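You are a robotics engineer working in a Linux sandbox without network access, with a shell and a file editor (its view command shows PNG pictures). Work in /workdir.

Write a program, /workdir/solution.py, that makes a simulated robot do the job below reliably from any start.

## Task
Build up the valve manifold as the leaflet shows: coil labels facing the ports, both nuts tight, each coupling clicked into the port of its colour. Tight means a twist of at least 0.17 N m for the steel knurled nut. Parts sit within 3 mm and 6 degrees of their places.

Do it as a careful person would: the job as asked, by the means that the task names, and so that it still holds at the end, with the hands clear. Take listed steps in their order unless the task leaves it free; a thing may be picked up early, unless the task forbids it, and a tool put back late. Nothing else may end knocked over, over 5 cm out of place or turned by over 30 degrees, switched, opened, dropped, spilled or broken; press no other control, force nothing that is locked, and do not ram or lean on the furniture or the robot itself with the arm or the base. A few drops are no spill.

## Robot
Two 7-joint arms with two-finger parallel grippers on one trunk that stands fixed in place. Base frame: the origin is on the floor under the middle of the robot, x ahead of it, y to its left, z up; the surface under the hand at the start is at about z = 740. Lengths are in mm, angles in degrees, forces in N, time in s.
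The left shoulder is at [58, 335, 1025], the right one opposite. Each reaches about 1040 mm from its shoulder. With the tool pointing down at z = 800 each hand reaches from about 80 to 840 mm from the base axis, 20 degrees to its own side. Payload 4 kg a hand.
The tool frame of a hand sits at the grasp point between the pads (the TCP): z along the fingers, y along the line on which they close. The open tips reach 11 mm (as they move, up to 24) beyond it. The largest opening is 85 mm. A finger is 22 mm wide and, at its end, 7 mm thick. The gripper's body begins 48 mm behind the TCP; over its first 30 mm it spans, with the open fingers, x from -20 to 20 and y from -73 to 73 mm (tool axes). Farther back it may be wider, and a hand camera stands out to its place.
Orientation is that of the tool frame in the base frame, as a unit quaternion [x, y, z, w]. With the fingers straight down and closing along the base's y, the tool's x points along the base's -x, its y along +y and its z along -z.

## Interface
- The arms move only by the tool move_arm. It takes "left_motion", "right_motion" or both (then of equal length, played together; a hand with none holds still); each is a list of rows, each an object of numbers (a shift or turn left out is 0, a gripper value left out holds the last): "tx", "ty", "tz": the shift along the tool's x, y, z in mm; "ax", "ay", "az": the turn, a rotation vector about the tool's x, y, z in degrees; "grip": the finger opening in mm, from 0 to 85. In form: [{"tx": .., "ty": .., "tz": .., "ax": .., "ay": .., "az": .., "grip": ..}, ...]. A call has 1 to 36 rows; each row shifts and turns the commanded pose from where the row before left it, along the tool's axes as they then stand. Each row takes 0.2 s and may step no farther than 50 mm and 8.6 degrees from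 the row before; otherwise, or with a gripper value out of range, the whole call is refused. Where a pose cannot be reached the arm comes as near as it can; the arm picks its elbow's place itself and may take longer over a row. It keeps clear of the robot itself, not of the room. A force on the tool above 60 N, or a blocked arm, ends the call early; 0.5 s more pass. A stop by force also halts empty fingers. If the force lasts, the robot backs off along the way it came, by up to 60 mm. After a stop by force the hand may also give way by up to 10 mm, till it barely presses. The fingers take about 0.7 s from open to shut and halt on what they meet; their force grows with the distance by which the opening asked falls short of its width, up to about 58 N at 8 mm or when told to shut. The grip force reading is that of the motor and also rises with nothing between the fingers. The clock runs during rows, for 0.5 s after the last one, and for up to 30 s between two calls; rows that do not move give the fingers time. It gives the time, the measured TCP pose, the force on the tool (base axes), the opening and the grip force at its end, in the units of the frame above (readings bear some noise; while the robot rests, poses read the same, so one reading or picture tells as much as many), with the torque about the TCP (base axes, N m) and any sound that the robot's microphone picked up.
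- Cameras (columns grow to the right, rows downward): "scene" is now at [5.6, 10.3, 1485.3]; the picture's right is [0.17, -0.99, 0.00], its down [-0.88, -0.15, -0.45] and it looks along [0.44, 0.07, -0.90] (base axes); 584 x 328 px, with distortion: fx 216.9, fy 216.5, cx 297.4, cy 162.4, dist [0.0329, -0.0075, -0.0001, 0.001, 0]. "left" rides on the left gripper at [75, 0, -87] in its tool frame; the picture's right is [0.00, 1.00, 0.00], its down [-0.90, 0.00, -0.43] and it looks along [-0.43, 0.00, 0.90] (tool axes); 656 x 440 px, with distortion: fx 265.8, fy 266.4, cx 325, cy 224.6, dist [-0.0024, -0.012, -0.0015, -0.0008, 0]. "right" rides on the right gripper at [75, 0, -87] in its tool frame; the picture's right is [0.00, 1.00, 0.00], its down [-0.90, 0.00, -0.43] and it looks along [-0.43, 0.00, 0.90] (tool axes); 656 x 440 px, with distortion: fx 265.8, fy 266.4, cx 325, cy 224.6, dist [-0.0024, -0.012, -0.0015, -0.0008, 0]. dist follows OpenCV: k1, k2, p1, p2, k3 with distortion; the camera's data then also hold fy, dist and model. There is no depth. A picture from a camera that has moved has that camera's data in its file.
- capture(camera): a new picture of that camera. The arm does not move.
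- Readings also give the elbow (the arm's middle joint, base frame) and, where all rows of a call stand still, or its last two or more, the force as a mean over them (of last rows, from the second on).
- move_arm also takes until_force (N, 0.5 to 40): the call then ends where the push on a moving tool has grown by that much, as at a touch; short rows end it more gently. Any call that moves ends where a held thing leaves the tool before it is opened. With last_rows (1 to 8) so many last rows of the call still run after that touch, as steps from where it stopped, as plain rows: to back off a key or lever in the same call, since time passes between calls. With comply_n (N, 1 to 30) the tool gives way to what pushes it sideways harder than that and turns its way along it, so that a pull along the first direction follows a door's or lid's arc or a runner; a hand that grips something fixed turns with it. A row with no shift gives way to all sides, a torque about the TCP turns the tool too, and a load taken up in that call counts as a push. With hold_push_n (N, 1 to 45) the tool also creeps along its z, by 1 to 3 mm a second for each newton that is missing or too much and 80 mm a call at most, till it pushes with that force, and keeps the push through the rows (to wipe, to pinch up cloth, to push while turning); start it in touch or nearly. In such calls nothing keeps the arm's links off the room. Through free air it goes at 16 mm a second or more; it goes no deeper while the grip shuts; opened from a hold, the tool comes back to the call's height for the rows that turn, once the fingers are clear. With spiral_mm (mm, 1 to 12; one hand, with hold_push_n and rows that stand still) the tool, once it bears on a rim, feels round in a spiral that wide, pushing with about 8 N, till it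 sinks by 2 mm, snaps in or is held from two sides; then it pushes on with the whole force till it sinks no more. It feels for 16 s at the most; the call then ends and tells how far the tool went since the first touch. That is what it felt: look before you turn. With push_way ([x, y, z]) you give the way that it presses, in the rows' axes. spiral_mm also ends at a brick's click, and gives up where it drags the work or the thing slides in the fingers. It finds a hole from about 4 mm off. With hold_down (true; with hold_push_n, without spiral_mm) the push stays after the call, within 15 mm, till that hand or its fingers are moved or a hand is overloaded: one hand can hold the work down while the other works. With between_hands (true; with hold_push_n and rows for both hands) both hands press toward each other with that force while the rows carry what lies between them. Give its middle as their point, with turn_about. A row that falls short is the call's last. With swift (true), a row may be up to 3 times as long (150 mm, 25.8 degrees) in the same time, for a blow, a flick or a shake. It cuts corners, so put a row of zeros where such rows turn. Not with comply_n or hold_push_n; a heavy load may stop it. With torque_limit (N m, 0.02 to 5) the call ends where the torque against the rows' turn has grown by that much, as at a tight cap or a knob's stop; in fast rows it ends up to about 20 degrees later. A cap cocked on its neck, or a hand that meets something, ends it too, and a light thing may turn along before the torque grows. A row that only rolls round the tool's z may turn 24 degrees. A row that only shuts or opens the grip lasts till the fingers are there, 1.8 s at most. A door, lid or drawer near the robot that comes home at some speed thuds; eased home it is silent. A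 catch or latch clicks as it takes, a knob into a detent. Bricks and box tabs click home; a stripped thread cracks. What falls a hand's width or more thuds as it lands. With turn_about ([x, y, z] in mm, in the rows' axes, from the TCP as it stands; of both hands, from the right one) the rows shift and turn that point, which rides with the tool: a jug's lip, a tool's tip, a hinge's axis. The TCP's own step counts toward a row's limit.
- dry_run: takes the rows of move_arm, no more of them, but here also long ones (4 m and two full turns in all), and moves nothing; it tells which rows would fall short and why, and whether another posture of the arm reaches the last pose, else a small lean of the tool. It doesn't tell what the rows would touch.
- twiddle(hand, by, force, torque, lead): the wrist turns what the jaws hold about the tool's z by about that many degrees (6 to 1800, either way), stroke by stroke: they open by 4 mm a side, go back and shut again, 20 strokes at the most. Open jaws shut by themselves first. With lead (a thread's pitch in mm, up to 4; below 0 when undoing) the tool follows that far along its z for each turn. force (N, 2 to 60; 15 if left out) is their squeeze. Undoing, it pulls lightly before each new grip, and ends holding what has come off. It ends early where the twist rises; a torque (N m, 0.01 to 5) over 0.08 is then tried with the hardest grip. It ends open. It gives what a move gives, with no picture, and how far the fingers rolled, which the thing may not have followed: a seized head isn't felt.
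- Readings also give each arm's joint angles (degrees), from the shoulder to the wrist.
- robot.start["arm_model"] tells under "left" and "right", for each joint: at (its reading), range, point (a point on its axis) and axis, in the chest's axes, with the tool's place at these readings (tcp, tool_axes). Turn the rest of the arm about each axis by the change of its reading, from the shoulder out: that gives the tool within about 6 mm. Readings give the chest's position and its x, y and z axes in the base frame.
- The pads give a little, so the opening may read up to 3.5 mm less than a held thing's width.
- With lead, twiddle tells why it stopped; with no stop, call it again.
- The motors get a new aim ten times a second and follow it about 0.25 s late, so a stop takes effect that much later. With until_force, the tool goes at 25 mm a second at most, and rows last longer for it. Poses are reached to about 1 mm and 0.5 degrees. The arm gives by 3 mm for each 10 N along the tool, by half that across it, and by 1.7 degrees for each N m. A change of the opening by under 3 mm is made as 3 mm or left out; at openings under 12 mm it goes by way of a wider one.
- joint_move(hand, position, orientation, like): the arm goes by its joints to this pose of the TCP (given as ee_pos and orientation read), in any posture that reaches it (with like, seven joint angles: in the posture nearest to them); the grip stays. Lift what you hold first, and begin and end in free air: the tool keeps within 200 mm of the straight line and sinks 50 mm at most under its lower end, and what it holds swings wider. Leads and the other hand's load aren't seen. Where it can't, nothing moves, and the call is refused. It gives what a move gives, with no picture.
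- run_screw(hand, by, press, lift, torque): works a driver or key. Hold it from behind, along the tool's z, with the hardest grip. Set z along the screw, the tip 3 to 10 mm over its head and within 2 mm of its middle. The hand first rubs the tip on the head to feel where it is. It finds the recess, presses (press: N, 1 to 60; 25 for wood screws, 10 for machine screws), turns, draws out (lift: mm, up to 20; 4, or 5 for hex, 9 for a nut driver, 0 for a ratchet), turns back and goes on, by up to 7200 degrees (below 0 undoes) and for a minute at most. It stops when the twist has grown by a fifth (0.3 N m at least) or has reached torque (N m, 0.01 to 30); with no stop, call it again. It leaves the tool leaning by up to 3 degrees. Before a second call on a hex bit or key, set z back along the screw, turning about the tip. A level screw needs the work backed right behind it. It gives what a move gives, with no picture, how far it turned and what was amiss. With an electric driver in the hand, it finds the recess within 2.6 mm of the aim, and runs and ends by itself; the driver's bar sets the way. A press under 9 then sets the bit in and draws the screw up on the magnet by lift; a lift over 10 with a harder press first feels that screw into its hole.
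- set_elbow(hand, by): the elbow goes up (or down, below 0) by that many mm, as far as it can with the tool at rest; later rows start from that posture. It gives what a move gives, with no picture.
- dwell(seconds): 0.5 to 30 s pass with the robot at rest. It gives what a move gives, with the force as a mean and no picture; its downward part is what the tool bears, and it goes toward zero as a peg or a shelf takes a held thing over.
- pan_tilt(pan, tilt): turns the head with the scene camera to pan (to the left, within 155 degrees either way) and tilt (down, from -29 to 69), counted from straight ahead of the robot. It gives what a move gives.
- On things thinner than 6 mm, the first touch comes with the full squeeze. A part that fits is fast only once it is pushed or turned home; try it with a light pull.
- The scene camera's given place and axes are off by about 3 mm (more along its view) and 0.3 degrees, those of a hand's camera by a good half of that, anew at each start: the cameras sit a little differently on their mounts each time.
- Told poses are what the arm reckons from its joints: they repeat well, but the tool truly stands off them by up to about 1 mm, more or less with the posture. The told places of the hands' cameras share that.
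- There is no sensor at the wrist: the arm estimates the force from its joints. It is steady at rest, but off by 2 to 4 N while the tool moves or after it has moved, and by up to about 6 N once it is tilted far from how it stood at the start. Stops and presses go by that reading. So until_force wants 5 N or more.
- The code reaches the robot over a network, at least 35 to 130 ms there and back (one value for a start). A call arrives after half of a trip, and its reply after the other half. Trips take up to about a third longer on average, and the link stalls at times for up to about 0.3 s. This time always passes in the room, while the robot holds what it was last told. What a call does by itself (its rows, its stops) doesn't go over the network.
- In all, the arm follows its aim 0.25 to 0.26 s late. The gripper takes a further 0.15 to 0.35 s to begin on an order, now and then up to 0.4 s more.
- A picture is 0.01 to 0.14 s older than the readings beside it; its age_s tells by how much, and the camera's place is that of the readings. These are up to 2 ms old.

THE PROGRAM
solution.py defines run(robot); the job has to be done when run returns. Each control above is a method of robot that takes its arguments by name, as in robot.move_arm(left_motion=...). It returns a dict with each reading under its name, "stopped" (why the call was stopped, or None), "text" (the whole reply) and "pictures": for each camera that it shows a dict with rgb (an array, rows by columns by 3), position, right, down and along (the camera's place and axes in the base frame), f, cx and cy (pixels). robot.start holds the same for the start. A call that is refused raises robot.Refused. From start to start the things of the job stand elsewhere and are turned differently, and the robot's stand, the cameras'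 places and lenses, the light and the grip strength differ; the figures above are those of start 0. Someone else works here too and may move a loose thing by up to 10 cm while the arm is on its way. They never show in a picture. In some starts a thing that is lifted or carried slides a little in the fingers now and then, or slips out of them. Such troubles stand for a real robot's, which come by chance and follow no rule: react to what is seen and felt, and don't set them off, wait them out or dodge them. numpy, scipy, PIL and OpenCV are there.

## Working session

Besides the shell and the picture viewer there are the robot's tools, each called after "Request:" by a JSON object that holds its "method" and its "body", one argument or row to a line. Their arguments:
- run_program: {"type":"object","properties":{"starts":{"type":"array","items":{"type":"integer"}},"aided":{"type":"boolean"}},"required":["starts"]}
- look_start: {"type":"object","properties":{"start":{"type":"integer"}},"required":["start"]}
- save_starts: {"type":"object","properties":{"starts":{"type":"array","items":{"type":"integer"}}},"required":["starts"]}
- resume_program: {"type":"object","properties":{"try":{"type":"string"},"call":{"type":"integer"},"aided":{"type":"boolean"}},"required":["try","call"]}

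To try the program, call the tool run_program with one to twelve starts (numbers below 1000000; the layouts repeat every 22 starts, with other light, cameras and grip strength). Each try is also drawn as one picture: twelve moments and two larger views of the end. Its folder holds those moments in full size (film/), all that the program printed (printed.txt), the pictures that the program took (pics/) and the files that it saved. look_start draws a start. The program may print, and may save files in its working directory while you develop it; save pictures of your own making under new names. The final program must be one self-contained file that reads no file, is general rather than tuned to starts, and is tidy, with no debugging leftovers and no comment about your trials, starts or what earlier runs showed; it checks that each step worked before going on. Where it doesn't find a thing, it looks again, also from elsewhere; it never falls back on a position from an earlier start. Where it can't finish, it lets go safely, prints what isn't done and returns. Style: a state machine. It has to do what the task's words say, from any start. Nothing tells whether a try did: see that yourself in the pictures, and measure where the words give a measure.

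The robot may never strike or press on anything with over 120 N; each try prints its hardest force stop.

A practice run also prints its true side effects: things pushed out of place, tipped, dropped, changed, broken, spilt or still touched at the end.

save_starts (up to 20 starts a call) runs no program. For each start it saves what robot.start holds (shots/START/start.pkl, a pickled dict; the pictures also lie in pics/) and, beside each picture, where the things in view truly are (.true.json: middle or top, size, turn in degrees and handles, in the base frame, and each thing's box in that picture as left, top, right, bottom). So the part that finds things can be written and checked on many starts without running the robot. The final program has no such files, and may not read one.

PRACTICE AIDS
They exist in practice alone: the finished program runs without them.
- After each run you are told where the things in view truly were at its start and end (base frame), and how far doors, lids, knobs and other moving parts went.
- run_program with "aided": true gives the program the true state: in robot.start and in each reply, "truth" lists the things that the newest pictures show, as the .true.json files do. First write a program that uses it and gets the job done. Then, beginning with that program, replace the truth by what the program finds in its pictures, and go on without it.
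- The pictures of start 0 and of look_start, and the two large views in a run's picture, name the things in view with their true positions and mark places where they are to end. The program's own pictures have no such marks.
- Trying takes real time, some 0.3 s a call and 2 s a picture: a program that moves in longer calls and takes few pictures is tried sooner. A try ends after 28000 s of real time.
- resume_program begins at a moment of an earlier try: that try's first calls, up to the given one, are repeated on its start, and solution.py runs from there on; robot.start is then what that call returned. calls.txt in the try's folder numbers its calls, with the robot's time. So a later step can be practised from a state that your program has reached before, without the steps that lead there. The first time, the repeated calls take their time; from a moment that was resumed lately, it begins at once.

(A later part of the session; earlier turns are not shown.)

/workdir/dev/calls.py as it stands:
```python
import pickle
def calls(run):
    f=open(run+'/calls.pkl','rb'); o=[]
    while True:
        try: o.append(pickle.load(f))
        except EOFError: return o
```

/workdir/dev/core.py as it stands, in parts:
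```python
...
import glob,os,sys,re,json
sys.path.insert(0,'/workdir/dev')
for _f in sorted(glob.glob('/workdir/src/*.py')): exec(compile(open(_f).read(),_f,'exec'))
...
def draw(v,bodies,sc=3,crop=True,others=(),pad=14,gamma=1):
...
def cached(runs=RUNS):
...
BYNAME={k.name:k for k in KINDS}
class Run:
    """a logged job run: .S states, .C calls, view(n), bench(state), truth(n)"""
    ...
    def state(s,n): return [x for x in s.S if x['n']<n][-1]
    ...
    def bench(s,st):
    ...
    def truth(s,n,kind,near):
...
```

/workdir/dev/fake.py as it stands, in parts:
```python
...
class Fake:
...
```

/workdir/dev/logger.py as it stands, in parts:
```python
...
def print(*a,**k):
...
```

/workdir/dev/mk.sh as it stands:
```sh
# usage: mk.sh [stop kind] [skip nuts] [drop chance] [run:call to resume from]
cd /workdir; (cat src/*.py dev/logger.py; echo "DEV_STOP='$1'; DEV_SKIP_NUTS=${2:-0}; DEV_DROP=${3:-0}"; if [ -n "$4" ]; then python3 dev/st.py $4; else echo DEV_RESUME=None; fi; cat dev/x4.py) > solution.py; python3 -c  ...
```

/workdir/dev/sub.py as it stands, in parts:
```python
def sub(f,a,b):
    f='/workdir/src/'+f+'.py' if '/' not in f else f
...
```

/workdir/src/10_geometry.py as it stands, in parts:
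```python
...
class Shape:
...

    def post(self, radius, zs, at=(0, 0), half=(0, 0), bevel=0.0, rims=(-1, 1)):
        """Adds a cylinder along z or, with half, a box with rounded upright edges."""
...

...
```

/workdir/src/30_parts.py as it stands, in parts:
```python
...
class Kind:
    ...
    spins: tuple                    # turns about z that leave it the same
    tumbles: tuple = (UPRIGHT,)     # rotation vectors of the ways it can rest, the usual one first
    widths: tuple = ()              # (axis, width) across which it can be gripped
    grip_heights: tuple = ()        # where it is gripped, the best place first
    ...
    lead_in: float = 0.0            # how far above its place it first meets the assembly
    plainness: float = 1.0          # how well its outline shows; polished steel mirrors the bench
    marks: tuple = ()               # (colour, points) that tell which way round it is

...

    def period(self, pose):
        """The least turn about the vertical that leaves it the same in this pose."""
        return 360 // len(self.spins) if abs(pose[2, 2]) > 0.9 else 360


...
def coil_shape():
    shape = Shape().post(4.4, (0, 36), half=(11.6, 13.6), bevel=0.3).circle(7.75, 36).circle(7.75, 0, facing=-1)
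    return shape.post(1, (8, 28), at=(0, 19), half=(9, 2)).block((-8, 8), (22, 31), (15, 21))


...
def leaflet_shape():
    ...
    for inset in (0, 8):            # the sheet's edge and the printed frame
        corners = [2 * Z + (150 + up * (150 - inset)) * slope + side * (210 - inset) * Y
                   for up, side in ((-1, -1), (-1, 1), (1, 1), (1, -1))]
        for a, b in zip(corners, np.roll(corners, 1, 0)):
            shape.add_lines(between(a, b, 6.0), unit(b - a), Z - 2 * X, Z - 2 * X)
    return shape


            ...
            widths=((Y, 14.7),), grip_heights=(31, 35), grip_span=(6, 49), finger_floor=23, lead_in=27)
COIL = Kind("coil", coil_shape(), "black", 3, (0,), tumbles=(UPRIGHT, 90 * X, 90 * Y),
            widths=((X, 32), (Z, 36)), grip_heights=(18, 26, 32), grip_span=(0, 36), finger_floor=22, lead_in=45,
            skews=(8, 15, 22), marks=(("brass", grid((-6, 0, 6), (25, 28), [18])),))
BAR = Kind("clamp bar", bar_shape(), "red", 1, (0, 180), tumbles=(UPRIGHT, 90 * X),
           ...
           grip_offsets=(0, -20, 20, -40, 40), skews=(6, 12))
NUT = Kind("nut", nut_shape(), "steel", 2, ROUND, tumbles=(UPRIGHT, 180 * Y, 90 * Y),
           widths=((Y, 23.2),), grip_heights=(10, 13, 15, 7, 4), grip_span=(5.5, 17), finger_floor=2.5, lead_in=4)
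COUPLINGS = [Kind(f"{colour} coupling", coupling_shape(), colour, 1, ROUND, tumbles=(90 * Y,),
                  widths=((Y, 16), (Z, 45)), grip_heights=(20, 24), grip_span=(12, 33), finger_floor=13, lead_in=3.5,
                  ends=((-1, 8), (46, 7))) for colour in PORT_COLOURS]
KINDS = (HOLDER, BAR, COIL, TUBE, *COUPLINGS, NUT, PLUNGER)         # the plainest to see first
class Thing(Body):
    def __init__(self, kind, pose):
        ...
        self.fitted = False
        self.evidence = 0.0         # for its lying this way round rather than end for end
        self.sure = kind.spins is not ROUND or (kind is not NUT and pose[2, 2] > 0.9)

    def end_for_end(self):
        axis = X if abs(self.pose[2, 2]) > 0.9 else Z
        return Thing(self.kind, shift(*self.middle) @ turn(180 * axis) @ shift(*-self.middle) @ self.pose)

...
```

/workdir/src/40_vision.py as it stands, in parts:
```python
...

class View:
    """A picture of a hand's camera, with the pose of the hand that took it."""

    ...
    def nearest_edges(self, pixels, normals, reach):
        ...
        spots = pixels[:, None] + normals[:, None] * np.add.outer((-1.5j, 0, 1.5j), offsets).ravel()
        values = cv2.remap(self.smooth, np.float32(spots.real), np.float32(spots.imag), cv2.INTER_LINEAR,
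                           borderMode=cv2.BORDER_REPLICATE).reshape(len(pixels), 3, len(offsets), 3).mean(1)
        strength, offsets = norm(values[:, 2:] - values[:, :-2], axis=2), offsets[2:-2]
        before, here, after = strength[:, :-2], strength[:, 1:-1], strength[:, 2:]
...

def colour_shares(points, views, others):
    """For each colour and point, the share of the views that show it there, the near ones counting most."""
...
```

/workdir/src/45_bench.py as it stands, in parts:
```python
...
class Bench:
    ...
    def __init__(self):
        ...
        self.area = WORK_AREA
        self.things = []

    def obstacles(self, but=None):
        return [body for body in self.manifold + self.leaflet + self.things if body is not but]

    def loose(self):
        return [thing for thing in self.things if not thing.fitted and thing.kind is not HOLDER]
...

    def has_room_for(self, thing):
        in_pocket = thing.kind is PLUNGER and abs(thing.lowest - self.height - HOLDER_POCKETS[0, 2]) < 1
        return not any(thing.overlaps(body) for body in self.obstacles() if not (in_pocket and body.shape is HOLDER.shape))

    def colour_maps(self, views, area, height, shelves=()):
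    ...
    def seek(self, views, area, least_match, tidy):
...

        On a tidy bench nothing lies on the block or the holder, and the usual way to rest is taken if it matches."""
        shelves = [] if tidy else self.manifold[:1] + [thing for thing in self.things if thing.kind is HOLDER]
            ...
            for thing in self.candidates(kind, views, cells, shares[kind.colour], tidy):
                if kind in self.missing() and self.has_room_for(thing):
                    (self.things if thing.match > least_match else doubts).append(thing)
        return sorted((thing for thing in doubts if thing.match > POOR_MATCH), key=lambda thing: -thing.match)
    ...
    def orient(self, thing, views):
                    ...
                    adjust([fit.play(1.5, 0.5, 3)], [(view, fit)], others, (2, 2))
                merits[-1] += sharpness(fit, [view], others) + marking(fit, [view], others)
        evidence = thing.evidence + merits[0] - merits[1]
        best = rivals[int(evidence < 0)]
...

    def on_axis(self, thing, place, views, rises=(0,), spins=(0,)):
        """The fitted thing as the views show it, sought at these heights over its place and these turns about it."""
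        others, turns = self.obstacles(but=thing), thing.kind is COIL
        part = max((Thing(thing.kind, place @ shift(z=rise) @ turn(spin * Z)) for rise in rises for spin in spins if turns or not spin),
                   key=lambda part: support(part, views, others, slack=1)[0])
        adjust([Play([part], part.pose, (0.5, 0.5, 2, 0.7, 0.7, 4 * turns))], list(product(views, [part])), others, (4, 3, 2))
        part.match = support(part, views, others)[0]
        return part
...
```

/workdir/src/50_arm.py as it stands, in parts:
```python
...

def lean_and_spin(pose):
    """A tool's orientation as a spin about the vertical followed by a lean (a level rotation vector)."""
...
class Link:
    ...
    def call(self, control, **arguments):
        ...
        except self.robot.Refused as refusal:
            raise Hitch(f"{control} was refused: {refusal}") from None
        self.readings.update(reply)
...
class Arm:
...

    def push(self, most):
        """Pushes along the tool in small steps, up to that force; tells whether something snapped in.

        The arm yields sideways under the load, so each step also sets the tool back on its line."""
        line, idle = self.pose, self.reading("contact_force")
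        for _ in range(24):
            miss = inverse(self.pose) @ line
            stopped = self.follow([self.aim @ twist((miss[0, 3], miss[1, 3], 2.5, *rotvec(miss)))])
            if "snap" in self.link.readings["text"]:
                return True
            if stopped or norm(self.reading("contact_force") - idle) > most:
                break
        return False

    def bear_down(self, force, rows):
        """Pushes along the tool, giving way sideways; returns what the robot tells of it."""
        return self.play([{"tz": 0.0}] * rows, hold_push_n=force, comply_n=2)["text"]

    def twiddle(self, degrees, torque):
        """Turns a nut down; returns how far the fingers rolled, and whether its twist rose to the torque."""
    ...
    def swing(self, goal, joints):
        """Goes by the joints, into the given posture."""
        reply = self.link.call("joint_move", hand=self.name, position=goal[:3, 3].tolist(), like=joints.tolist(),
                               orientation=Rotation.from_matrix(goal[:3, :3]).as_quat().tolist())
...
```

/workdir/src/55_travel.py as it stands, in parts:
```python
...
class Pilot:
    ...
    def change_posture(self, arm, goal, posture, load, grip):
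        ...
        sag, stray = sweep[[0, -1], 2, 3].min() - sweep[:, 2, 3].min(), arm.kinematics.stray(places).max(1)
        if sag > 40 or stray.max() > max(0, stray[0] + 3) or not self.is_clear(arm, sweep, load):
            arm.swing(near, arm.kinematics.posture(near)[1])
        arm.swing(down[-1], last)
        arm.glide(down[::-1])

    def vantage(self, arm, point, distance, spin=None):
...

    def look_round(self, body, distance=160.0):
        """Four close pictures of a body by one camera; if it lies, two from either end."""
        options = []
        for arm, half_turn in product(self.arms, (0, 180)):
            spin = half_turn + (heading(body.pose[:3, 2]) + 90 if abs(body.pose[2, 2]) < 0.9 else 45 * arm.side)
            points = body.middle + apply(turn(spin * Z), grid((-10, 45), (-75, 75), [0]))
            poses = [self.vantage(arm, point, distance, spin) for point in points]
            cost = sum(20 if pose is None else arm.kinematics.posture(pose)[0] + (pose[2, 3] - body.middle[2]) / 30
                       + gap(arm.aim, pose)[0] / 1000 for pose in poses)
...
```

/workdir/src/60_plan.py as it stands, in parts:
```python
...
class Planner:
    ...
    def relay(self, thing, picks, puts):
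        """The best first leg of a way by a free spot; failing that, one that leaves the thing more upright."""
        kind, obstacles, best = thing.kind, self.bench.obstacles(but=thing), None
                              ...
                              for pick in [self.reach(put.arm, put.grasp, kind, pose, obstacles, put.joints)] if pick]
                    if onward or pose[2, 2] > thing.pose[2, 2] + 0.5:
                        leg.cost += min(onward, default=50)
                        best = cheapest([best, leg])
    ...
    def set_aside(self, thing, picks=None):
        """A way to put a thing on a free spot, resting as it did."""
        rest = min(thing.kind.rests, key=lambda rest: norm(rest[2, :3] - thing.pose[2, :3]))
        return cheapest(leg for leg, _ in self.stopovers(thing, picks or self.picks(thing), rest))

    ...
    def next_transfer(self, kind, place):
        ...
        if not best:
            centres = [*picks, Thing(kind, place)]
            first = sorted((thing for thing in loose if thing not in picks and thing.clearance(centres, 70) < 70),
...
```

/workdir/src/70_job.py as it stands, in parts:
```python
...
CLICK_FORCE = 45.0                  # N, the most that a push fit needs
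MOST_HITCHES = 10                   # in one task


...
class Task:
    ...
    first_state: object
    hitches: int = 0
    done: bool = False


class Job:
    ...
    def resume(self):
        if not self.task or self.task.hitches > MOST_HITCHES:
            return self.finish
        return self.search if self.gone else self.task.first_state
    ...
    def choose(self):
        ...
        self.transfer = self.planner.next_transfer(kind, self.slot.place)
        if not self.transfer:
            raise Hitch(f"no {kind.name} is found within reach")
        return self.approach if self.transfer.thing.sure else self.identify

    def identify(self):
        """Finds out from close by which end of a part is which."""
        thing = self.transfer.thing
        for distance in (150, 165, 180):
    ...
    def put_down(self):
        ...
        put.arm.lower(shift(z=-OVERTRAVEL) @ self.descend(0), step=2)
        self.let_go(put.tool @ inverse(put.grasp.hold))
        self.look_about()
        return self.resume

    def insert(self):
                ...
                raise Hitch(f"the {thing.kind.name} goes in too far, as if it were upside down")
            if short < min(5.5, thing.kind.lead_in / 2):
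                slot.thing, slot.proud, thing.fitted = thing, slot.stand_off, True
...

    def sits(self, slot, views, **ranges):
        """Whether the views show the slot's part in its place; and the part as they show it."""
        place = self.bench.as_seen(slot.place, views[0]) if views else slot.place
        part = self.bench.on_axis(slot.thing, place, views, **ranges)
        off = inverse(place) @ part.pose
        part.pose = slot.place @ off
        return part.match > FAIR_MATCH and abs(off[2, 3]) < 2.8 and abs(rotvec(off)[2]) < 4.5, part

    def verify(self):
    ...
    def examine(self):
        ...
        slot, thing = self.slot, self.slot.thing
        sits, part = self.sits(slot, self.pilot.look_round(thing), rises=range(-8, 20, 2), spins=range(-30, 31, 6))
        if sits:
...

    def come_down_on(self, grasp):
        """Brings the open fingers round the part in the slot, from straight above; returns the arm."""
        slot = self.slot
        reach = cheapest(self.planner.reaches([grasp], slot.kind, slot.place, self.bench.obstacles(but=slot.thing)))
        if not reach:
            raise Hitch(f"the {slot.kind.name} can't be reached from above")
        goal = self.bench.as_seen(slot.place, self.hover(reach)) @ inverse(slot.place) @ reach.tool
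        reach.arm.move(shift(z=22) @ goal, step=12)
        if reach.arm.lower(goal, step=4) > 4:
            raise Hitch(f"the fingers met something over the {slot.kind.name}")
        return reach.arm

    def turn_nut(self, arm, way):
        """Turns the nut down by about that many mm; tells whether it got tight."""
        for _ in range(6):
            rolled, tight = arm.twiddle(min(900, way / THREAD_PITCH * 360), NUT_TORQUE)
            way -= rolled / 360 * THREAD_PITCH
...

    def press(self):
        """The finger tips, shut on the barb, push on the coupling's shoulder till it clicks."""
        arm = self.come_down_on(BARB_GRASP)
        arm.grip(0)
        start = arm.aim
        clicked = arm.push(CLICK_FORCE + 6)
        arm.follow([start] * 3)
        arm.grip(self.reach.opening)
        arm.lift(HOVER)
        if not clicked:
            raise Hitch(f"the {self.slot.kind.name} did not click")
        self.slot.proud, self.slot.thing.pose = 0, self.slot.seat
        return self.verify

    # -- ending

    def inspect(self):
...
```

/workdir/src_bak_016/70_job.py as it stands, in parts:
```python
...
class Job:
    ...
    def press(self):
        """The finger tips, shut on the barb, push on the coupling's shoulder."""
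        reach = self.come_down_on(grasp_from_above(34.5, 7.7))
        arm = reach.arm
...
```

```bash
cd /workdir && rm -rf src_bak_017 && cp -r src src_bak_017 && cat > /tmp/e1.py <<'EOF'
import sys; sys.path.insert(0,'/workdir/dev')
from sub import sub
# ---- parts
sub('30_parts','''    tumbles: tuple = (UPRIGHT,)     # rotation vectors of the ways it can rest, the usual one first
''','''    tumbles: tuple = (UPRIGHT,)     # rotation vectors of the ways it can rest, from the usual one to the most awkward
''')
sub('30_parts','''    plainness: float = 1.0 ''','''    drop_in: float = 5.5            # how far above its place it can be let go
    looseness: tuple = (0, 0, 0)    # how far it can turn about x, y and z while it stands there
    plainness: float = 1.0 ''')
sub('30_parts','''    def period(self, pose):
''','''    def rank(self, pose):
        """Which of the ways to rest a pose is."""
        return np.argmin([min(norm((rest @ turn(spin * Z) - pose)[2, :3]) for spin in self.spins) for rest in self.rests])

    def period(self, pose):
''')
sub('30_parts','''.circle(7.75, 0, facing=-1)
    return''','''.circle(7.75, 0, facing=-1)
    shape.polygon(np.array([(-11.2, -18, 5.6), (11.2, -18, 5.6), (11.2, -18, 30.4), (-11.2, -18, 30.4)]), -Y)     # the label
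    return''')
sub('30_parts','''        corners = [2 * Z + (150 + up * (150 - inset)) * slope + side * (210 - inset) * Y
                   for up, side in ((-1, -1), (-1, 1), (1, 1), (1, -1))]
        for a, b in zip(corners, np.roll(corners, 1, 0)):
            shape.add_lines(between(a, b, 6.0), unit(b - a), Z - 2 * X, Z - 2 * X)
''','''        shape.polygon([2 * Z + (150 + up * (150 - inset)) * slope + side * (210 - inset) * Y
                       for up, side in ((-1, -1), (-1, 1), (1, 1), (1, -1))], Z - 2 * X)
''')
sub('10_geometry','''    def post(self''','''    def polygon(self, corners, facing):
        """Adds an outline printed on a face."""
        for a, b in zip(corners, np.roll(corners, 1, 0)):
            self.add_lines(between(a, b, self.spacing), unit(b - a), facing, facing)

    def post(self''')
sub('30_parts','''tumbles=(UPRIGHT, 90 * X, 90 * Y),''','''tumbles=(UPRIGHT, 90 * X, 90 * Y, -90 * Y, 180 * Y),''')
sub('30_parts','''            skews=(8, 15, 22), marks''','''            looseness=(0, 0, 28), skews=(8, 15, 22), marks''')
sub('30_parts','''tumbles=(UPRIGHT, 180 * Y, 90 * Y),
           widths=((Y, 23.2),), grip_heights=(10, 13, 15, 7, 4), grip_span=(5.5, 17), finger_floor=2.5, lead_in=4)''','''tumbles=(UPRIGHT, 90 * Y, 180 * Y),
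           widths=((Y, 23.2),), grip_heights=(10, 13, 15, 7, 4), grip_span=(5.5, 17), finger_floor=2.5, lead_in=4,
           drop_in=2)''')
sub('30_parts','''                  ends=((-1, 8)''','''                  drop_in=2.8, looseness=(12, 12, 0), ends=((-1, 8)''')
sub('30_parts','''        self.evidence = 0.0         # for its lying this way round rather than end for end
        self.sure = kind.spins is not ROUND or (kind is not NUT and pose[2, 2] > 0.9)

    def end_for_end(self):
        axis = X if abs(self.pose[2, 2]) > 0.9 else Z
''','''        self.sure = kind is BAR or (kind is not NUT and pose[2, 2] > 0.9)
        self.evidence = float(self.sure)        # for its lying this way round rather than end for end

    def end_for_end(self):
        axis = self.pose[:3, 1] if self.kind is COIL or abs(self.pose[2, 2]) > 0.9 else Z
''')
# ---- vision
sub('40_vision','''        values = cv2.remap(self.smooth, np.float32(spots.real), np.float32(spots.imag), cv2.INTER_LINEAR,
                           borderMode=cv2.BORDER_REPLICATE).reshape(len(pixels), 3, len(offsets), 3).mean(1)
''','''        values = sample(self.smooth, spots).reshape(len(pixels), 3, len(offsets), 3).mean(1)
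''')
sub('40_vision','''class View:''','''def sample(picture, pixels):
    return cv2.remap(picture, np.float32(pixels.real), np.float32(pixels.imag), cv2.INTER_LINEAR, borderMode=cv2.BORDER_REPLICATE)


class View:''')
sub('40_vision','''def colour_shares(''','''def strokes(text, width):
    """How much ink a centred line of print, so many half mm wide, has at each half mm across a coil's label."""
    sheet = cv2.putText(np.zeros((60, 200), np.uint8), text, (10, 45), cv2.FONT_HERSHEY_SIMPLEX, 1.2, 255, 4)
    ink = cv2.resize(np.trim_zeros(sheet.mean(0)), (1, width), interpolation=cv2.INTER_AREA)
    return np.pad(ink.ravel(), (37 - width) // 2)


def lettering(coil, view, others):
    """From -1 to 1, how surely the view shows a coil's label with "COIL" at the top and "8 W" at the foot."""
    points = apply(coil.pose, grid(np.arange(-18, 18.1, 0.5), [-18], np.arange(-3, 39.1, 0.5)))
    face = sample(np.float32(view.rgb.mean(2)), view.project(points).reshape(73, -1))
    blank = np.pad(np.ones((45, 50), np.float32), 6)
    _, fit, _, (z, x) = cv2.minMaxLoc(cv2.matchTemplate(face, blank, cv2.TM_CCOEFF_NORMED))
    if fit < 0.6 or not view.unhidden(apply(coil.pose, grid((-8, 8), [-19.5], (12, 26))), [coil, *others]).all():
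        return 0.0
    label = face[x + 10:x + 47, z + 6:z + 56]
    return np.corrcoef(label[::-1, 7:17].mean(1) - label[:, 34:44].mean(1), strokes("COIL", 33) - strokes("8 W", 25)[::-1])[0, 1]


def colour_shares(''')
# ---- bench
sub('45_bench','''        self.things = []

    def obstacles(self, but=None):
        return [body for body in self.manifold + self.leaflet + self.things if body is not but]
''','''        self.things = []
        self.clutter = []           # what looked like a part, but may be something else

    def obstacles(self, but=None):
        return [body for body in self.manifold + self.leaflet + self.things + self.clutter if body is not but]
''')
sub('45_bench','''    def has_room_for(self, thing):
''','''    def has_room_for(self, thing):
        if any(leaflet.distance(thing.middle[None]) < 13 for leaflet in self.leaflet):
            return False
''')
sub('45_bench','''                if kind in self.missing() and self.has_room_for(thing):
''','''                if kind is COIL and not tidy:
                    thing.sure, thing.evidence = False, 0.0
                if kind in self.missing() and self.has_room_for(thing):
''')
sub('45_bench','''        On a tidy bench nothing lies on the block or the holder, and the usual way to rest is taken if it matches."""''',
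'''        On a tidy bench nothing lies on the block or the holder, and the usual way to rest is trusted if it matches."""''')
sub('45_bench','''                merits[-1] += sharpness(fit, [view], others) + marking(fit, [view], others)
''','''                if fit.kind is COIL:
                    merits[-1] += 0.2 * lettering(fit, view, others)
                else:
                    merits[-1] += sharpness(fit, [view], others) + marking(fit, [view], others)
''')
sub('45_bench','''    def on_axis(self, thing, place, views, rises=(0,), spins=(0,)):
        """The fitted thing as the views show it, sought at these heights over its place and these turns about it."""
        others, turns = self.obstacles(but=thing), thing.kind is COIL
        part = max((Thing(thing.kind, place @ shift(z=rise) @ turn(spin * Z)) for rise in rises for spin in spins if turns or not spin),
                   key=lambda part: support(part, views, others, slack=1)[0])
        adjust([Play([part], part.pose, (0.5, 0.5, 2, 0.7, 0.7, 4 * turns))], list(product(views, [part])), others, (4, 3, 2))
''','''    def on_axis(self, thing, place, views, rises=(0,)):
        """The fitted thing as the views show it, sought at these heights over its place, however it may lean or be turned."""
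        others, kind = self.obstacles(but=thing), thing.kind
        misfits = grid([0], [0], rises, *[range(-most, most + 1, 4) for most in kind.looseness])
        scores = [support(Thing(kind, place @ twist(misfit)), views, others, slack=1)[0] for misfit in misfits]
        part = Thing(kind, place @ twist(misfits[np.argmax(scores - 0.004 * norm(misfits, axis=1))]))
        spread = 0.5, 0.5, 2, *np.where(kind.looseness, 3, 0.7)
        adjust([Play([part], part.pose, spread)], list(product(views, [part])), others, (4, 3, 2))
''')
# ---- arm
sub('50_arm','''def lean_and_spin(''','''class Refusal(Hitch):
    """The robot would not take a call."""


def lean_and_spin(''')
sub('50_arm','raise Hitch(f"{control} was refused','raise Refusal(f"{control} was refused')
s=open('/workdir/src/50_arm.py').read()
a=s.index('    def push(self'); b=s.index('    def twiddle(')
s=s[:a]+'''    def push(self, most):
        """Pushes along the tool in small steps, up to that force, and eases off; tells whether something snapped in.

        The arm yields sideways under the load, so each step also sets the tool back on its line."""
        line, idle = self.pose, self.reading("contact_force")
        for _ in range(24):
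            miss = inverse(self.pose) @ line
            stopped = self.follow([self.aim @ twist((miss[0, 3], miss[1, 3], 2.5, *rotvec(miss)))])
            snapped = "snap" in self.link.readings["text"]
            if snapped or stopped or norm(self.reading("contact_force") - idle) > most:
                break
        eased = line @ shift(z=(inverse(line) @ self.pose)[2, 3])
        self.follow(straight(self.aim, eased, 25) + [eased] * 2)
        return snapped

'''+s[b:]
open('/workdir/src/50_arm.py','w').write(s)
sub('50_arm','''        """Goes by the joints, into the given posture."""
''','''        """Goes by the joints, into the given posture; in two legs where one of them has to turn very far."""
        if np.abs(joints - self.joints).max() > 175:
            halfway = (joints + self.joints) / 2
            self.swing(self.kinematics.forward(halfway)[0], halfway)
''')
sub('55_travel','''        if sag > 40 or stray.max() > max(0, stray[0] + 3) or not self.is_clear(arm, sweep, load):
            arm.swing(near, arm.kinematics.posture(near)[1])
        arm.swing(down[-1], last)
        arm.glide(down[::-1])
''','''        if sag < 40 and stray.max() <= max(0, stray[0] + 3) and self.is_clear(arm, sweep, load):
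            with suppress(Refusal):
                arm.swing(down[-1], last)
        if max(gap(arm.pose, down[-1])) > 10:
            arm.swing(near, arm.kinematics.posture(near)[1])
            arm.swing(down[-1], last)
        arm.glide(down[::-1])
''')
sub('55_travel','''        """Four close pictures of a body by one camera; if it lies, two from either end."""
        options = []
        for arm, half_turn in product(self.arms, (0, 180)):
            spin = half_turn + (heading(body.pose[:3, 2]) + 90 if abs(body.pose[2, 2]) < 0.9 else 45 * arm.side)
            points = body.middle + apply(turn(spin * Z), grid((-10, 45), (-75, 75), [0]))
''','''        """Four close pictures of a thing by one camera: two from either end, or from a coil's label and its back."""
        options, (axis, spread) = [], (thing.pose[:3, 1], 110) if thing.kind is COIL else (thing.pose[:3, 2], 75)
        for arm, half_turn in product(self.arms, (0, 180)):
            spin = half_turn + (heading(axis) + 90 if abs(axis[2]) < 0.9 else 45 * arm.side)
            points = thing.middle + apply(turn(spin * Z), grid((-10, 45), (-spread, spread), [0]))
''')
sub('55_travel','def look_round(self, body,','def look_round(self, thing,')
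sub('55_travel','(pose[2, 3] - body.middle[2])','(pose[2, 3] - thing.middle[2])')
# ---- plan
sub('60_plan','''failing that, one that leaves the thing more upright."""''','''failing that, one that leaves the thing handier."""''')
sub('60_plan','''if onward or pose[2, 2] > thing.pose[2, 2] + 0.5:''','''if onward or rank <= kind.rank(thing.pose):''')
sub('60_plan','''leg.cost += min(onward, default=50)''','''leg.cost += min(onward, default=50 + 20 * rank)''')
sub('60_plan','''        rest = min(thing.kind.rests, key=lambda rest: norm(rest[2, :3] - thing.pose[2, :3]))
''','''        rest = thing.kind.rests[thing.kind.rank(thing.pose)]
''')
sub('60_plan','''centres = [*picks, Thing(kind, place)]''','''centres = list(picks) if puts else [Thing(kind, place)]''')
EOF
python3 /tmp/e1.py && cat > /tmp/e2.py <<'EOF'
import sys; sys.path.insert(0,'/workdir/dev')
from sub import sub
sub('70_job','''MOST_HITCHES = 10                   # in one task
''','''MOST_HITCHES, MOST_MOVES = 10, 25   # in one task
''')
sub('70_job','''    hitches: int = 0
''','''    hitches: int = 0
    moves: int = 0
''')
sub('70_job','''self.task.hitches > MOST_HITCHES:
            return self.finish''','''self.task.hitches > MOST_HITCHES or self.task.moves > MOST_MOVES:
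            return self.finish''')
sub('70_job','''        if not self.transfer:
            raise Hitch(f"no {kind.name} is found within reach")
''','''        if not self.transfer:
            self.bench.clutter = [thing for thing in self.bench.loose() if thing.kind is kind]
            for thing in self.bench.clutter:
                self.lose(thing)
            raise Hitch(f"no {kind.name} is found within reach")
        self.task.moves += 1
''')
sub('70_job','''        self.let_go(put.tool @ inverse(put.grasp.hold))
        self.look_about()''','''        self.let_go(put.tool @ inverse(put.grasp.hold))
        thing.sure = thing.evidence > ENOUGH_EVIDENCE
        self.look_about()''')
sub('70_job','''if short < min(5.5, thing.kind.lead_in / 2):''','''if short < thing.kind.drop_in:''')
sub('70_job','''def sits(self, slot, views, **ranges):''','''def sits(self, slot, views, rises=(0,)):''')
sub('70_job','''place, views, **ranges)''','''place, views, rises)''')
sub('70_job','''        return part.match > FAIR_MATCH and abs(off[2, 3]) < 2.8 and abs(rotvec(off)[2]) < 4.5, part
''','''        return part.match > FAIR_MATCH and abs(off[2, 3]) < 2.8 + slot.proud / 5 and abs(rotvec(off)[2]) < 4.5, part
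''')
sub('70_job',''', rises=range(-8, 20, 2), spins=range(-30, 31, 6))''',''', rises=range(-9, 19, 3))''')
s=open('/workdir/src/70_job.py').read()
a=s.index('    def come_down_on('); b=s.index('    def turn_nut(')
s=s[:a]+'''    def come_down_on(self, grasp):
        """Brings the open fingers down round the part in the slot, leaning if it does; returns the arm."""
        slot = self.slot
        reach = cheapest(self.planner.reaches([grasp], slot.kind, slot.place, self.bench.obstacles(but=slot.thing)))
        if not reach:
            raise Hitch(f"the {slot.kind.name} can't be reached from above")
        view, hold = self.hover(reach), inverse(slot.place) @ reach.tool
        place = self.bench.as_seen(slot.place, view)
        lean = rotvec(inverse(place) @ self.bench.on_axis(slot.thing, place, [view]).pose)
        reach.tool, goal = place @ hold, place @ turn(lean * (norm(lean) > 4)) @ hold
        reach.arm.move(shift(z=22) @ goal, step=12)
        if reach.arm.lower(goal, step=4) > 4:
            raise Hitch(f"the fingers met something over the {slot.kind.name}")
        return reach.arm

'''+s[b:]
a=s.index('    def press('); b=s.index('    # -- ending')
s=s[:a]+'''    def press(self):
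        """The finger tips, shut on the barb, stand the coupling upright and push on its shoulder till it clicks."""
        arm = self.come_down_on(BARB_GRASP)
        arm.grip(0)
        on_barb, clicked = abs(arm.opening - BARB_GRASP.width) < 3, False
        if on_barb:
            arm.move(self.reach.tool, step=4)
            clicked = arm.push(CLICK_FORCE + 6)
        arm.grip(self.reach.opening)
        arm.lift(HOVER)
        if on_barb and not clicked and self.task.hitches < 3:
            raise Hitch(f"the {self.slot.kind.name} did not click")
        self.slot.proud, self.slot.thing.pose = 0, self.slot.seat
        return self.verify if clicked else self.examine

'''+s[b:]
open('/workdir/src/70_job.py','w').write(s)
sub('60_plan','grasp_from_above(34.5, 7.7)','grasp_from_above(35.5, 7.7)')
EOF
python3 /tmp/e2.py && bash dev/mk.sh none 0; cat dev/t_sit.py
```

```text
from core import *
from collections import defaultdict
D=defaultdict(list); A=defaultdict(list)
for run in sorted(glob.glob(sys.argv[1]+'*')):
    R=Run(run)
    for n in R.caps:
        st=R.state(n)
        if st['state']=='verify':
            k=BYNAME[st['thing'][0]]; B=R.bench(st); v=R.view(n); M=B.manifold[0].pose; loc=inverse(M)@st['slot']
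            for y in (STUDS if k is NUT else [0] if k is BAR else STATIONS):
                if abs(y-loc[1,3])>60: continue
                P=M@shift(y=y-loc[1,3])@loc; me=[t for t in B.things if t.fitted and t.kind.shape.reach==k.shape.reach and norm(t.pose[:3,3]-P[:3,3])<12]
                if me and abs(y-loc[1,3])>1: continue
                part=Thing(k,B.as_seen(P,v)); others=B.obstacles(but=me[0] if me else None); place=part.pose
                adjust([Play([part], place, (0.5, 0.5, 2, 0.7, 0.7, 4 * (k.spins is not ROUND)))], [(v, part)], others, (4, 3, 2))
                if me or v.shows(part,[]): D[k.name[-8:],bool(me)].append((support(part,[v],others)[0],sharpness(part,[v],others),(part.pose-place)[2,3]))
    for i,st in enumerate(R.S[:-1]):
        if st['state']=='approach' and R.S[i+1]['state']=='grasp':
            B=R.bench(R.S[i+1]); t=min(B.things,key=lambda t:norm(t.pose-R.S[i+1]['thing'][1])); V=[R.view(n) for n in R.caps if st['n']<n<=R.S[i+1]['n']]; o=[]
            for v in V:
                c=copy(t); adjust([c.play(1.5,.5,3)],[(v,c)],B.obstacles(t),(3,2,2)); o.append(support(c,[v],B.obstacles(t))[0]); o.append(norm(c.middle-t.middle))
            A[t.kind.name[-8:]].append(o)
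            if min(o[::2])<.45 or max(o[1::2])>2.5: print(run[9:],st['n'],t.kind.name,np.array(o))
for k in sorted(D): d=np.array(D[k]); print(k,len(d),*np.percentile(d,[0,10,50,90,100],axis=0).T)
for k in A: print(k,len(A[k]),*np.percentile(A[k],[0,10,50],axis=0).T[::2])
```

```bash
cd /workdir && cat > dev/t_lean.py <<'EOF'
from core import *
for run in sorted(glob.glob('runs/017*'))+sorted(glob.glob('runs/016*')):
    R=Run(run); o=[]
    for n in [c for c in R.caps if c>R.S[1]['n'] and c<620]:
        st={'ports':{},**R.state(n)}
        if st['state'] in('press',) or (st['state']=='verify' and 'coupling' in st['thing'][0] and run=='runs/017_start5'):
            B=R.bench(st); k=BYNAME[st['thing'][0]]; t=[t for t in B.things if t.kind is k][0]; v=R.view(n); place=B.as_seen(t.pose,v); p=B.on_axis(t,place,[v]); off=inverse(place)@p.pose; T=R.truth(n,k,t.middle)
            o.append(f"{st['state'][0]}{k.name[0]} {p.match:.2f} z{off[2,3]:.1f} l{norm(rotvec(off)):.0f}/{T and T['tilt']};")
    print(run[5:],*o)
    ins=[s for s in R.S if s['state']=='inspect' and 'ports' in s]
    if ins:
        B=R.bench(ins[0]); V=[R.view(c) for c in R.caps if c>ins[0]['n']]; o=[]
        for t in B.things:
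            if t.fitted and t.kind not in (PLUNGER,TUBE):
                place=B.as_seen(t.pose,V[0]); p=B.on_axis(t,place,V); off=inverse(place)@p.pose; o.append(f"{t.kind.name[:3]} {p.match:.2f} z{off[2,3]:.1f} r{norm(rotvec(off)):.0f};")
        print('   inspect',*o)
D=pickle.load(open('dev/labels.pkl','rb')); L=[]
for run,n,q,pic,cam,tool,pose in D:
    v=View(pic,Body(None,cam),tool,85); t=Thing(COIL,pose); L.append((lettering(t,v,[]),lettering(t.end_for_end(),v,[])))
print(np.percentile(L,[0,10,30,50,100],axis=0).T)
EOF
python3 dev/t_lean.py
```

```text
017_start11
017_start18 pg 0.55 z-0.3 l0/0; pr 0.53 z0.2 l2/2; pb 0.56 z0.1 l1/0;
   inspect coi 0.66 z-4.4 r1; coi 0.66 z-4.3 r0; coi 0.67 z-4.7 r1; cla 0.89 z-0.4 r1; nut 0.84 z0.3 r0; nut 0.85 z0.0 r1; gre 0.63 z-0.4 r1; red 0.69 z-0.4 r1; blu 0.69 z0.0 r2;
017_start20
017_start3 pg 0.58 z-0.5 l0/1; pr 0.65 z-0.0 l0/0; pb 0.73 z-0.5 l3/2;
   inspect coi 0.71 z-4.2 r1; coi 0.66 z-4.3 r0; coi 0.67 z-4.9 r0; cla 0.87 z-0.4 r1; nut 0.80 z-0.1 r0; nut 0.87 z-0.2 r0; gre 0.68 z-0.9 r2; red 0.73 z-0.4 r2; blu 0.72 z-0.4 r3;
017_start5 vg 0.56 z0.2 l3/3; pg 0.62 z0.6 l2/3; vg 0.57 z-0.6 l3/1; vr 0.56 z-1.8 l1/2; pr 0.52 z-0.3 l1/2; vr 0.51 z-1.3 l2/1; vb 0.58 z0.8 l9/9;
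017_start7 pg 0.61 z0.1 l1/0; pr 0.57 z1.1 l1/3; pb 0.58 z-0.5 l2/0;
   inspect coi 0.73 z-3.4 r2; coi 0.63 z-5.0 r1; coi 0.67 z-4.9 r1; cla 0.86 z-0.1 r1; nut 0.85 z-0.7 r0; nut 0.88 z-0.1 r0; gre 0.68 z-0.9 r2; red 0.70 z-0.2 r2; blu 0.70 z-1.2 r2;
016_start10 pg 0.61 z-1.3 l1/1; pg 0.55 z-1.1 l2/0; pr 0.60 z0.3 l1/1; pr 0.39 z-0.3 l2/2; pb 0.60 z0.5 l1/1; pb 0.53 z-0.7 l2/1;Traceback (most recent call last):
  File "/workdir/dev/t_lean.py", line 15, in <module>
    place=B.as_seen(t.pose,V[0]); p=B.on_axis(t,place,V); off=inverse(place)@p.pose; o.append(f"{t.kind.name[:3]} {p.match:.2f} z{off[2,3]:.1f} r{norm(rotvec(off)):.0f};")
                           ~^^^
IndexError: list index out of range
```

```bash
cd /workdir && cat > dev/t_x.py <<'EOF'
from core import *
R=Run('017_start3'); ins=[s for s in R.S if s['state']=='inspect'][0]; B=R.bench(ins); V=[R.view(c) for c in R.caps if c>ins['n']]
t=[t for t in B.things if t.kind is COIL][1]; place=B.as_seen(t.pose,V[0]); print((place-t.pose)[:3,3],(inverse(B.manifold[0].pose)@t.pose)[:3,3]); p=B.on_axis(t,place,V); q=Thing(COIL,place); print(support(q,V,B.obstacles(t)))
cv2.imwrite('view/a.png',np.vstack([np.hstack([cv2.resize(draw(v,[x],sc=300,pad=12,others=B.obstacles(t),gamma=.6),(300,300)) for v in V]) for x in (q,p)]))
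D=pickle.load(open('dev/labels.pkl','rb')); L=[]
for run,n,q,pic,cam,tool,pose in D:
    v=View(pic,Body(None,cam),tool,85); t=Thing(COIL,pose); L.append((lettering(t,v,[]),lettering(t.end_for_end(),v,[])))
print(np.percentile(L,[0,10,30,50,100],axis=0).T)
EOF
python3 dev/t_x.py
```

```text
[-0.42  0.04  0.65] [0. 0. 0.]
[0.67]
[[ 0.    0.29  0.56  0.64  0.82]
 [-0.81 -0.72 -0.69 -0.63  0.  ]]
```

View /workdir/view/a.png

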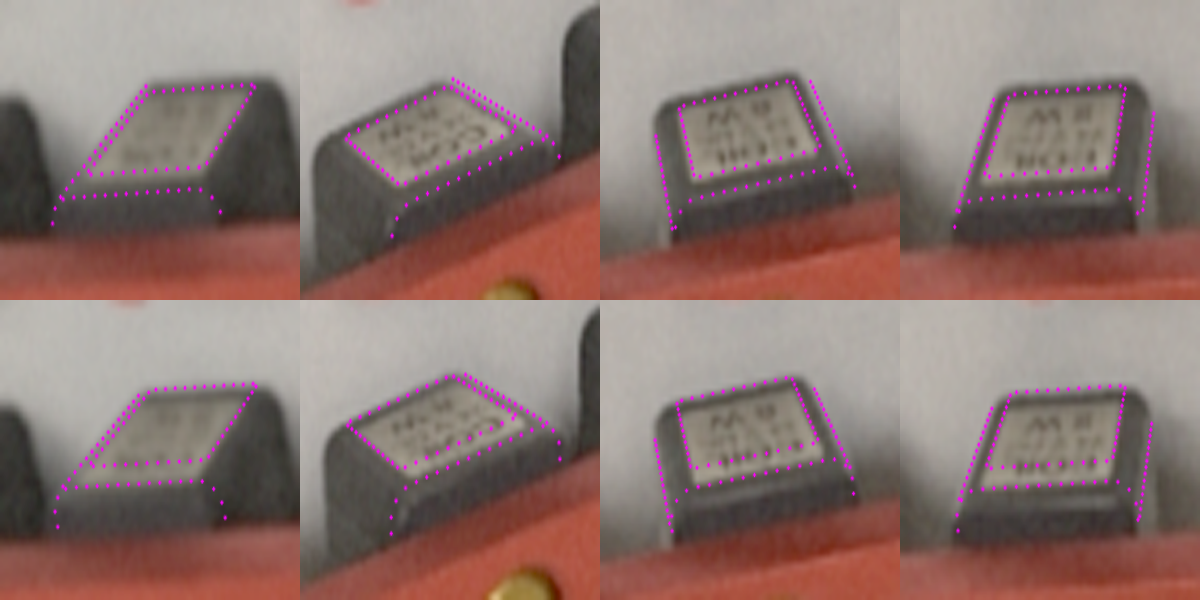

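```bash
cd /workdir && cat > /tmp/e3.py <<'EOF'
import sys; sys.path.insert(0,'/workdir/dev')
from sub import sub
sub('70_job','abs(off[2, 3]) < 2.8 + slot.proud / 5','off[2, 3] < 2.8 + slot.proud / 5')
sub('70_job','rises=range(-9, 19, 3))','np.arange(0, 22, 3) - slot.proud)')
EOF
python3 /tmp/e3.py; cat > dev/t_drop.py <<'EOF'
from core import *
exec(open('dev/fake.py').read())
SL=[(PLUNGER,shift(0,y,-14)) for y in STATIONS]+[(TUBE,shift(0,y,-5)) for y in STATIONS]+[(COIL,shift(0,y,0)@turn(-90*Z)) for y in STATIONS]+[(BAR,shift(0,0,36)@turn(90*Z))]+[(NUT,shift(0,y,54)) for y in STUDS]+[(k,shift(PORT_X,y,-3.5)) for k,y in zip(COUPLINGS,(-54,0,54))]
rng=np.random.default_rng(int(sys.argv[2])); T0=time.time()
for run,V,B,th in cached(eval(sys.argv[1])):
    M=B.manifold[0].pose; B.area=M[:2, 3] + (-380, -520), M[:2, 3] + (260, 540)
    L=Link(Fake(run)); arms=[Arm(L,'left'),Arm(L,'right')]; Pilot(arms,B); P=Planner(arms,B)
    for trial in range(int(sys.argv[3])):
        i=rng.integers(15); kind,seat=SL[i]; B.things=[copy(t) for t in th]
        for k,s in SL[:i]:
            t=min([t for t in B.loose() if t.kind is k],key=lambda t:norm(t.middle-M[:3,3])); t.pose=M@s; t.fitted=True
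        t=rng.choice([t for t in B.loose() if t.kind is kind]); src=t.middle; B.things.remove(t); r=rng.integers(len(kind.rests))
        for _ in range(500):
            a=rng.random(); p=a*src[:2]+(1-a)*(M@seat)[:2,3]+rng.normal(0,25,2); top=[b for b in B.obstacles() if b.shape in(BLOCK,HOLDER.shape) and b.distance(np.r_[p,B.height+12][None])[0]<-5.5]
            z=top[0].middle[2]+top[0].shape.extent[2] if top else B.height
            t.pose=shift(*p,z)@turn(rng.random()*360*Z)@kind.rests[r]
            if t.clearance(B.obstacles())>-.1 and B.has_room_for(t): break
        B.things.append(t); o=[]; t0=time.time(); loc=apply(inverse(M),t.middle).round(); hd=heading((inverse(M)@t.pose)[:3,2]); cl=t.clearance([b for b in B.obstacles(t) if b not in top],60)
        for k,s in [x for x in SL[i:] if x[0] is kind]:
            for _ in range(9):
                T=P.next_transfer(k,M@s)
                if not T: break
                o.append(f"{'*' if T.thing is t else T.thing.kind.name[:3]}{'' if T.home else '>'+str(T.thing.kind.rank(T.put.tool@inverse(T.put.grasp.hold)))}")
                T.thing.pose=T.put.tool@inverse(T.put.grasp.hold)
                if T.home: T.thing.fitted=True; break
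            if not(T and T.home) or t.fitted: break
        if not t.fitted or len(o)>4: print(run,'ok' if t.fitted else 'FAIL',kind.name,i,'rest',r,'TOP'*len(top),loc,f'h{hd:.0f} cl{cl:.0f} {time.time()-t0:.0f}s',*o,flush=True)
print('done',round(time.time()-T0))
EOF
(timeout 560 python3 dev/t_drop.py "[0,5,9,12]" 1 16 > /tmp/a.txt 2>&1 & timeout 560 python3 dev/t_drop.py "[2,11,20,21]" 2 16 > /tmp/b.txt 2>&1; wait); cat /tmp/a.txt /tmp/b.txt
```

```text
0 FAIL coil 7 rest 3 TOP [-59. -18.  16.] h-28 cl16 7s *>3 coi *>3 *>3 *>3 *>3 *>3 *>3 *>3 *>3 *>3
0 FAIL coil 6 rest 3  [  35. -156.  -14.] h44 cl4 6s coi coi *>3 *>3 *>3 *>3 *>3 *>3 *>3 *>3 *>3
0 FAIL clamp bar 9 rest 0  [ 46.  32. -24.] h0 cl4 1s
0 FAIL coil 8 rest 4  [-171. -221.  -12.] h2 cl60 7s *>1 *>1 *>1 *>1 *>1 *>1 *>1 *>1 *>1
0 FAIL clamp bar 9 rest 1  [ 98.  56. -17.] h-14 cl31 0s
0 FAIL clamp bar 9 rest 1  [ 73.  30. -17.] h-158 cl9 0s
0 ok coil 6 rest 3 TOP [-60. 107.  16.] h-141 cl19 4s coi coi *>1 *>0 *
5 FAIL plunger 2 rest 1  [-14. 293. -25.] h84 cl1 0s
5 FAIL plunger 1 rest 1 TOP [-30.  87.   5.] h-110 cl14 3s plu cor>0 gre>0
5 FAIL clamp bar 9 rest 1  [113. -70. -17.] h141 cl7 0s
5 FAIL coil 8 rest 3  [   7. -321.  -14.] h-76 cl60 5s *>3 *>3 *>3 *>3 *>3 *>3 *>3 *>3 *>3
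5 FAIL coil 8 rest 3  [ -45. -204.  -14.] h-113 cl21 5s *>3 *>3 *>3 *>3 *>3 *>3 *>3 *>3 *>3
9 FAIL core tube 5 rest 1 TOP [ 6. 33.  9.] h-139 cl5 2s blu>0
9 FAIL green coupling 12 rest 0  [ 35.  65. -22.] h108 cl1 2s blu>0
12 FAIL coil 8 rest 2  [-129. -174.  -14.] h-102 cl46 4s *>2 *>2 *>2 *>2 *>2 *>2 *>2 *>2 *>2
12 FAIL coil 7 rest 3  [-137. -127.  -14.] h-62 cl43 6s coi *>3 *>3 *>3 *>3 *>3 *>3 *>3 *>3 *>3
done 254
2 ok core tube 3 rest 1  [ 71.  64. -21.] h-119 cl23 11s cor cor *>1 red>0 *
2 FAIL blue coupling 14 rest 0  [-45. 167. -22.] h170 cl7 1s
2 FAIL coil 6 rest 3  [ 101. -151.  -14.] h-34 cl12 6s coi *>3 red>0 coi *>3 *>3 *>3 *>3 *>3 *>3 *>3 *>3 *>3
2 FAIL coil 8 rest 2  [  51. -174.  -14.] h-39 cl27 4s *>2 *>2 *>2 *>2 *>2 *>2 *>2 *>2 *>2
2 FAIL coil 6 rest 0  [ 50. -78. -12.] h0 cl7 2s coi red>0 coi
2 FAIL clamp bar 9 rest 1  [-112.  -32.  -17.] h-8 cl20 0s
2 FAIL plunger 1 rest 1 TOP [-10.  -1.   5.] h-77 cl29 20s plu>0 plu>0 plu>0 plu>0 plu>0 plu>0 plu>0 plu>0 plu>0
2 FAIL plunger 0 rest 1 TOP [-36.  84.   5.] h-119 cl14 3s plu plu
2 FAIL red coupling 13 rest 0  [ 50. -19. -22.] h-42 cl7 1s
2 FAIL clamp bar 9 rest 1  [-148.   13.  -17.] h14 cl41 0s
2 FAIL coil 7 rest 2  [ -43. -206.  -14.] h93 cl44 5s red>0 coi *>2 *>2 *>2 *>2 *>2 *>2 *>2 *>2 *>2
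11 ok core tube 3 rest 1  [141.  74. -21.] h-10 cl26 10s cor cor *>1 cla>0 *
11 FAIL coil 8 rest 4  [  92. -206.  -12.] h57 cl22 6s *>4 *>1 *>1 *>1 *>1 *>1 *>1 *>1 *>1
11 ok coil 7 rest 4  [  52. -215.  -12.] h116 cl22 4s coi *>1 *>0 cla>0 *
11 FAIL core tube 3 rest 2 TOP [-21.  41.  25.] h112 cl12 40s cor>0 cor>0 cor>0 cor>0 cor>0 cor>0 cor>0 cor>0 cor>0
20 FAIL clamp bar 9 rest 1  [ 92. -24. -17.] h11 cl22 1s red>0
20 FAIL coil 8 rest 2  [-149. -137.  -14.] h-91 cl43 4s *>2 *>2 *>2 *>2 *>2 *>2 *>2 *>2 *>2
20 FAIL clamp bar 9 rest 1  [  38. -112.  -17.] h3 cl3 1s red>0
20 FAIL coil 7 rest 3 TOP [-37.  10.  16.] h-46 cl4 9s coi>0 coi>0 coi>0 coi>0 coi>0 coi>0 coi>0 coi>0 coi>0
20 ok coil 6 rest 4  [-129. -164.  -12.] h152 cl24 5s coi coi>0 coi *>1 *>0 cla>0 *
20 FAIL coil 7 rest 2  [-101.  -55.  -14.] h-123 cl2 5s coi nut>0 *>2 *>2 *>2 *>2 *>2 *>2 *>2 *>2
21 FAIL green coupling 12 rest 0 TOP [-42. -45.   8.] h-48 cl8 1s
21 ok coil 6 rest 4  [  15. -312.  -12.] h102 cl60 4s nut>0 coi coi *>1 *>0 *
done 319
```

```bash
cd /workdir; cat > dev/t_x.py <<'EOF'
from core import *
for k in (COIL,):
  for g in grasps(k):
    if not g.skewed and g.hold[:3,1].sum()>0: print(k.name,g.width,g.hold[:3,2].round(2),apply(g.hold,tip_reach(g.width)*Z).round(),round(g.cost,1),[i for i,r in enumerate(k.rests) if suits(g,k,r)],end=' |') if sum(suits(g,k,r) for r in k.rests)>1 else 0
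exec(open('dev/fake.py').read())
for run,V,B,th in cached([5]):
    M=B.manifold[0].pose; B.area=M[:2, 3] + (-380, -520), M[:2, 3] + (260, 540); B.things=[]
    L=Link(Fake(run)); arms=[Arm(L,'left'),Arm(L,'right')]; Pilot(arms,B); P=Planner(arms,B)
    for r in (1,2):
      print()
      for spin in range(0,360,30):
        t=Thing(COIL,shift(420,-50,B.height)@turn(spin*Z)@COIL.rests[r]); print(spin,[(p.arm.name[0],round(p.cost)) for p in P.picks(t) if suits(p.grasp,COIL,COIL.rests[r-1])],end='')
EOF
python3 dev/t_x.py
```

```text
coil 32 [ 0.   -0.71  0.71] [ 0. -7. 25.] 0.0 [1, 4] |coil 32 [ 0.   -0.87  0.5 ] [ 0. -9. 23.] 0.0 [1, 4] |coil 32 [ 0.   -0.87 -0.5 ] [ 0. -1. 32.] 3.0 [0, 1] |coil 32 [ 0.   -0.71 -0.71] [ 0. -2. 30.] 0.0 [0, 1] |coil 36 [-0.71 -0.71  0.  ] [-7. -7. 18.] 2.0 [1, 3] |coil 36 [ 0.71 -0.71  0.  ] [ 7. -7. 18.] 2.0 [1, 2] |
0 [('l', 5), ('r', 5), ('r', 5), ('l', 5), ('r', 6), ('r', 6)]30 [('r', 3), ('r', 4), ('r', 5), ('l', 5), ('r', 6), ('l', 7)]60 [('r', 3), ('r', 4), ('r', 5), ('l', 5), ('l', 5), ('r', 6)]90 [('r', 3), ('l', 4), ('r', 4), ('r', 5), ('l', 5), ('r', 10)]120 [('l', 3), ('l', 4), ('r', 5), ('l', 5), ('r', 5), ('l', 6)]150 [('l', 3), ('l', 4), ('r', 5), ('l', 5), ('r', 5), ('l', 6)]180 [('l', 3), ('l', 5), ('l', 5), ('l', 6)]210 [('l', 4), ('r', 5), ('r', 5), ('l', 5), ('l', 6), ('l', 6)]240 [('l', 4), ('r', 4), ('r', 5), ('l', 5), ('r', 5), ('l', 5), ('r', 6), ('l', 6)]270 [('l', 4), ('l', 5), ('r', 5), ('l', 5), ('r', 5), ('r', 6), ('l', 6), ('r', 7)]300 [('l', 4), ('l', 5), ('l', 5), ('r', 5), ('r', 5), ('l', 6)]330 [('l', 3), ('l', 5), ('r', 5), ('l', 5), ('r', 5), ('l', 6)]
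0 [('l', 5)]30 [('l', 6)]60 [('l', 6), ('r', 6)]90 [('l', 6), ('r', 8)]120 [('l', 6)]150 [('l', 5), ('r', 8)]180 [('l', 8), ('r', 8)]210 [('r', 5)]240 [('r', 5)]270 [('r', 5), ('l', 6)]300 [('l', 5)]330 [('l', 5)]
```

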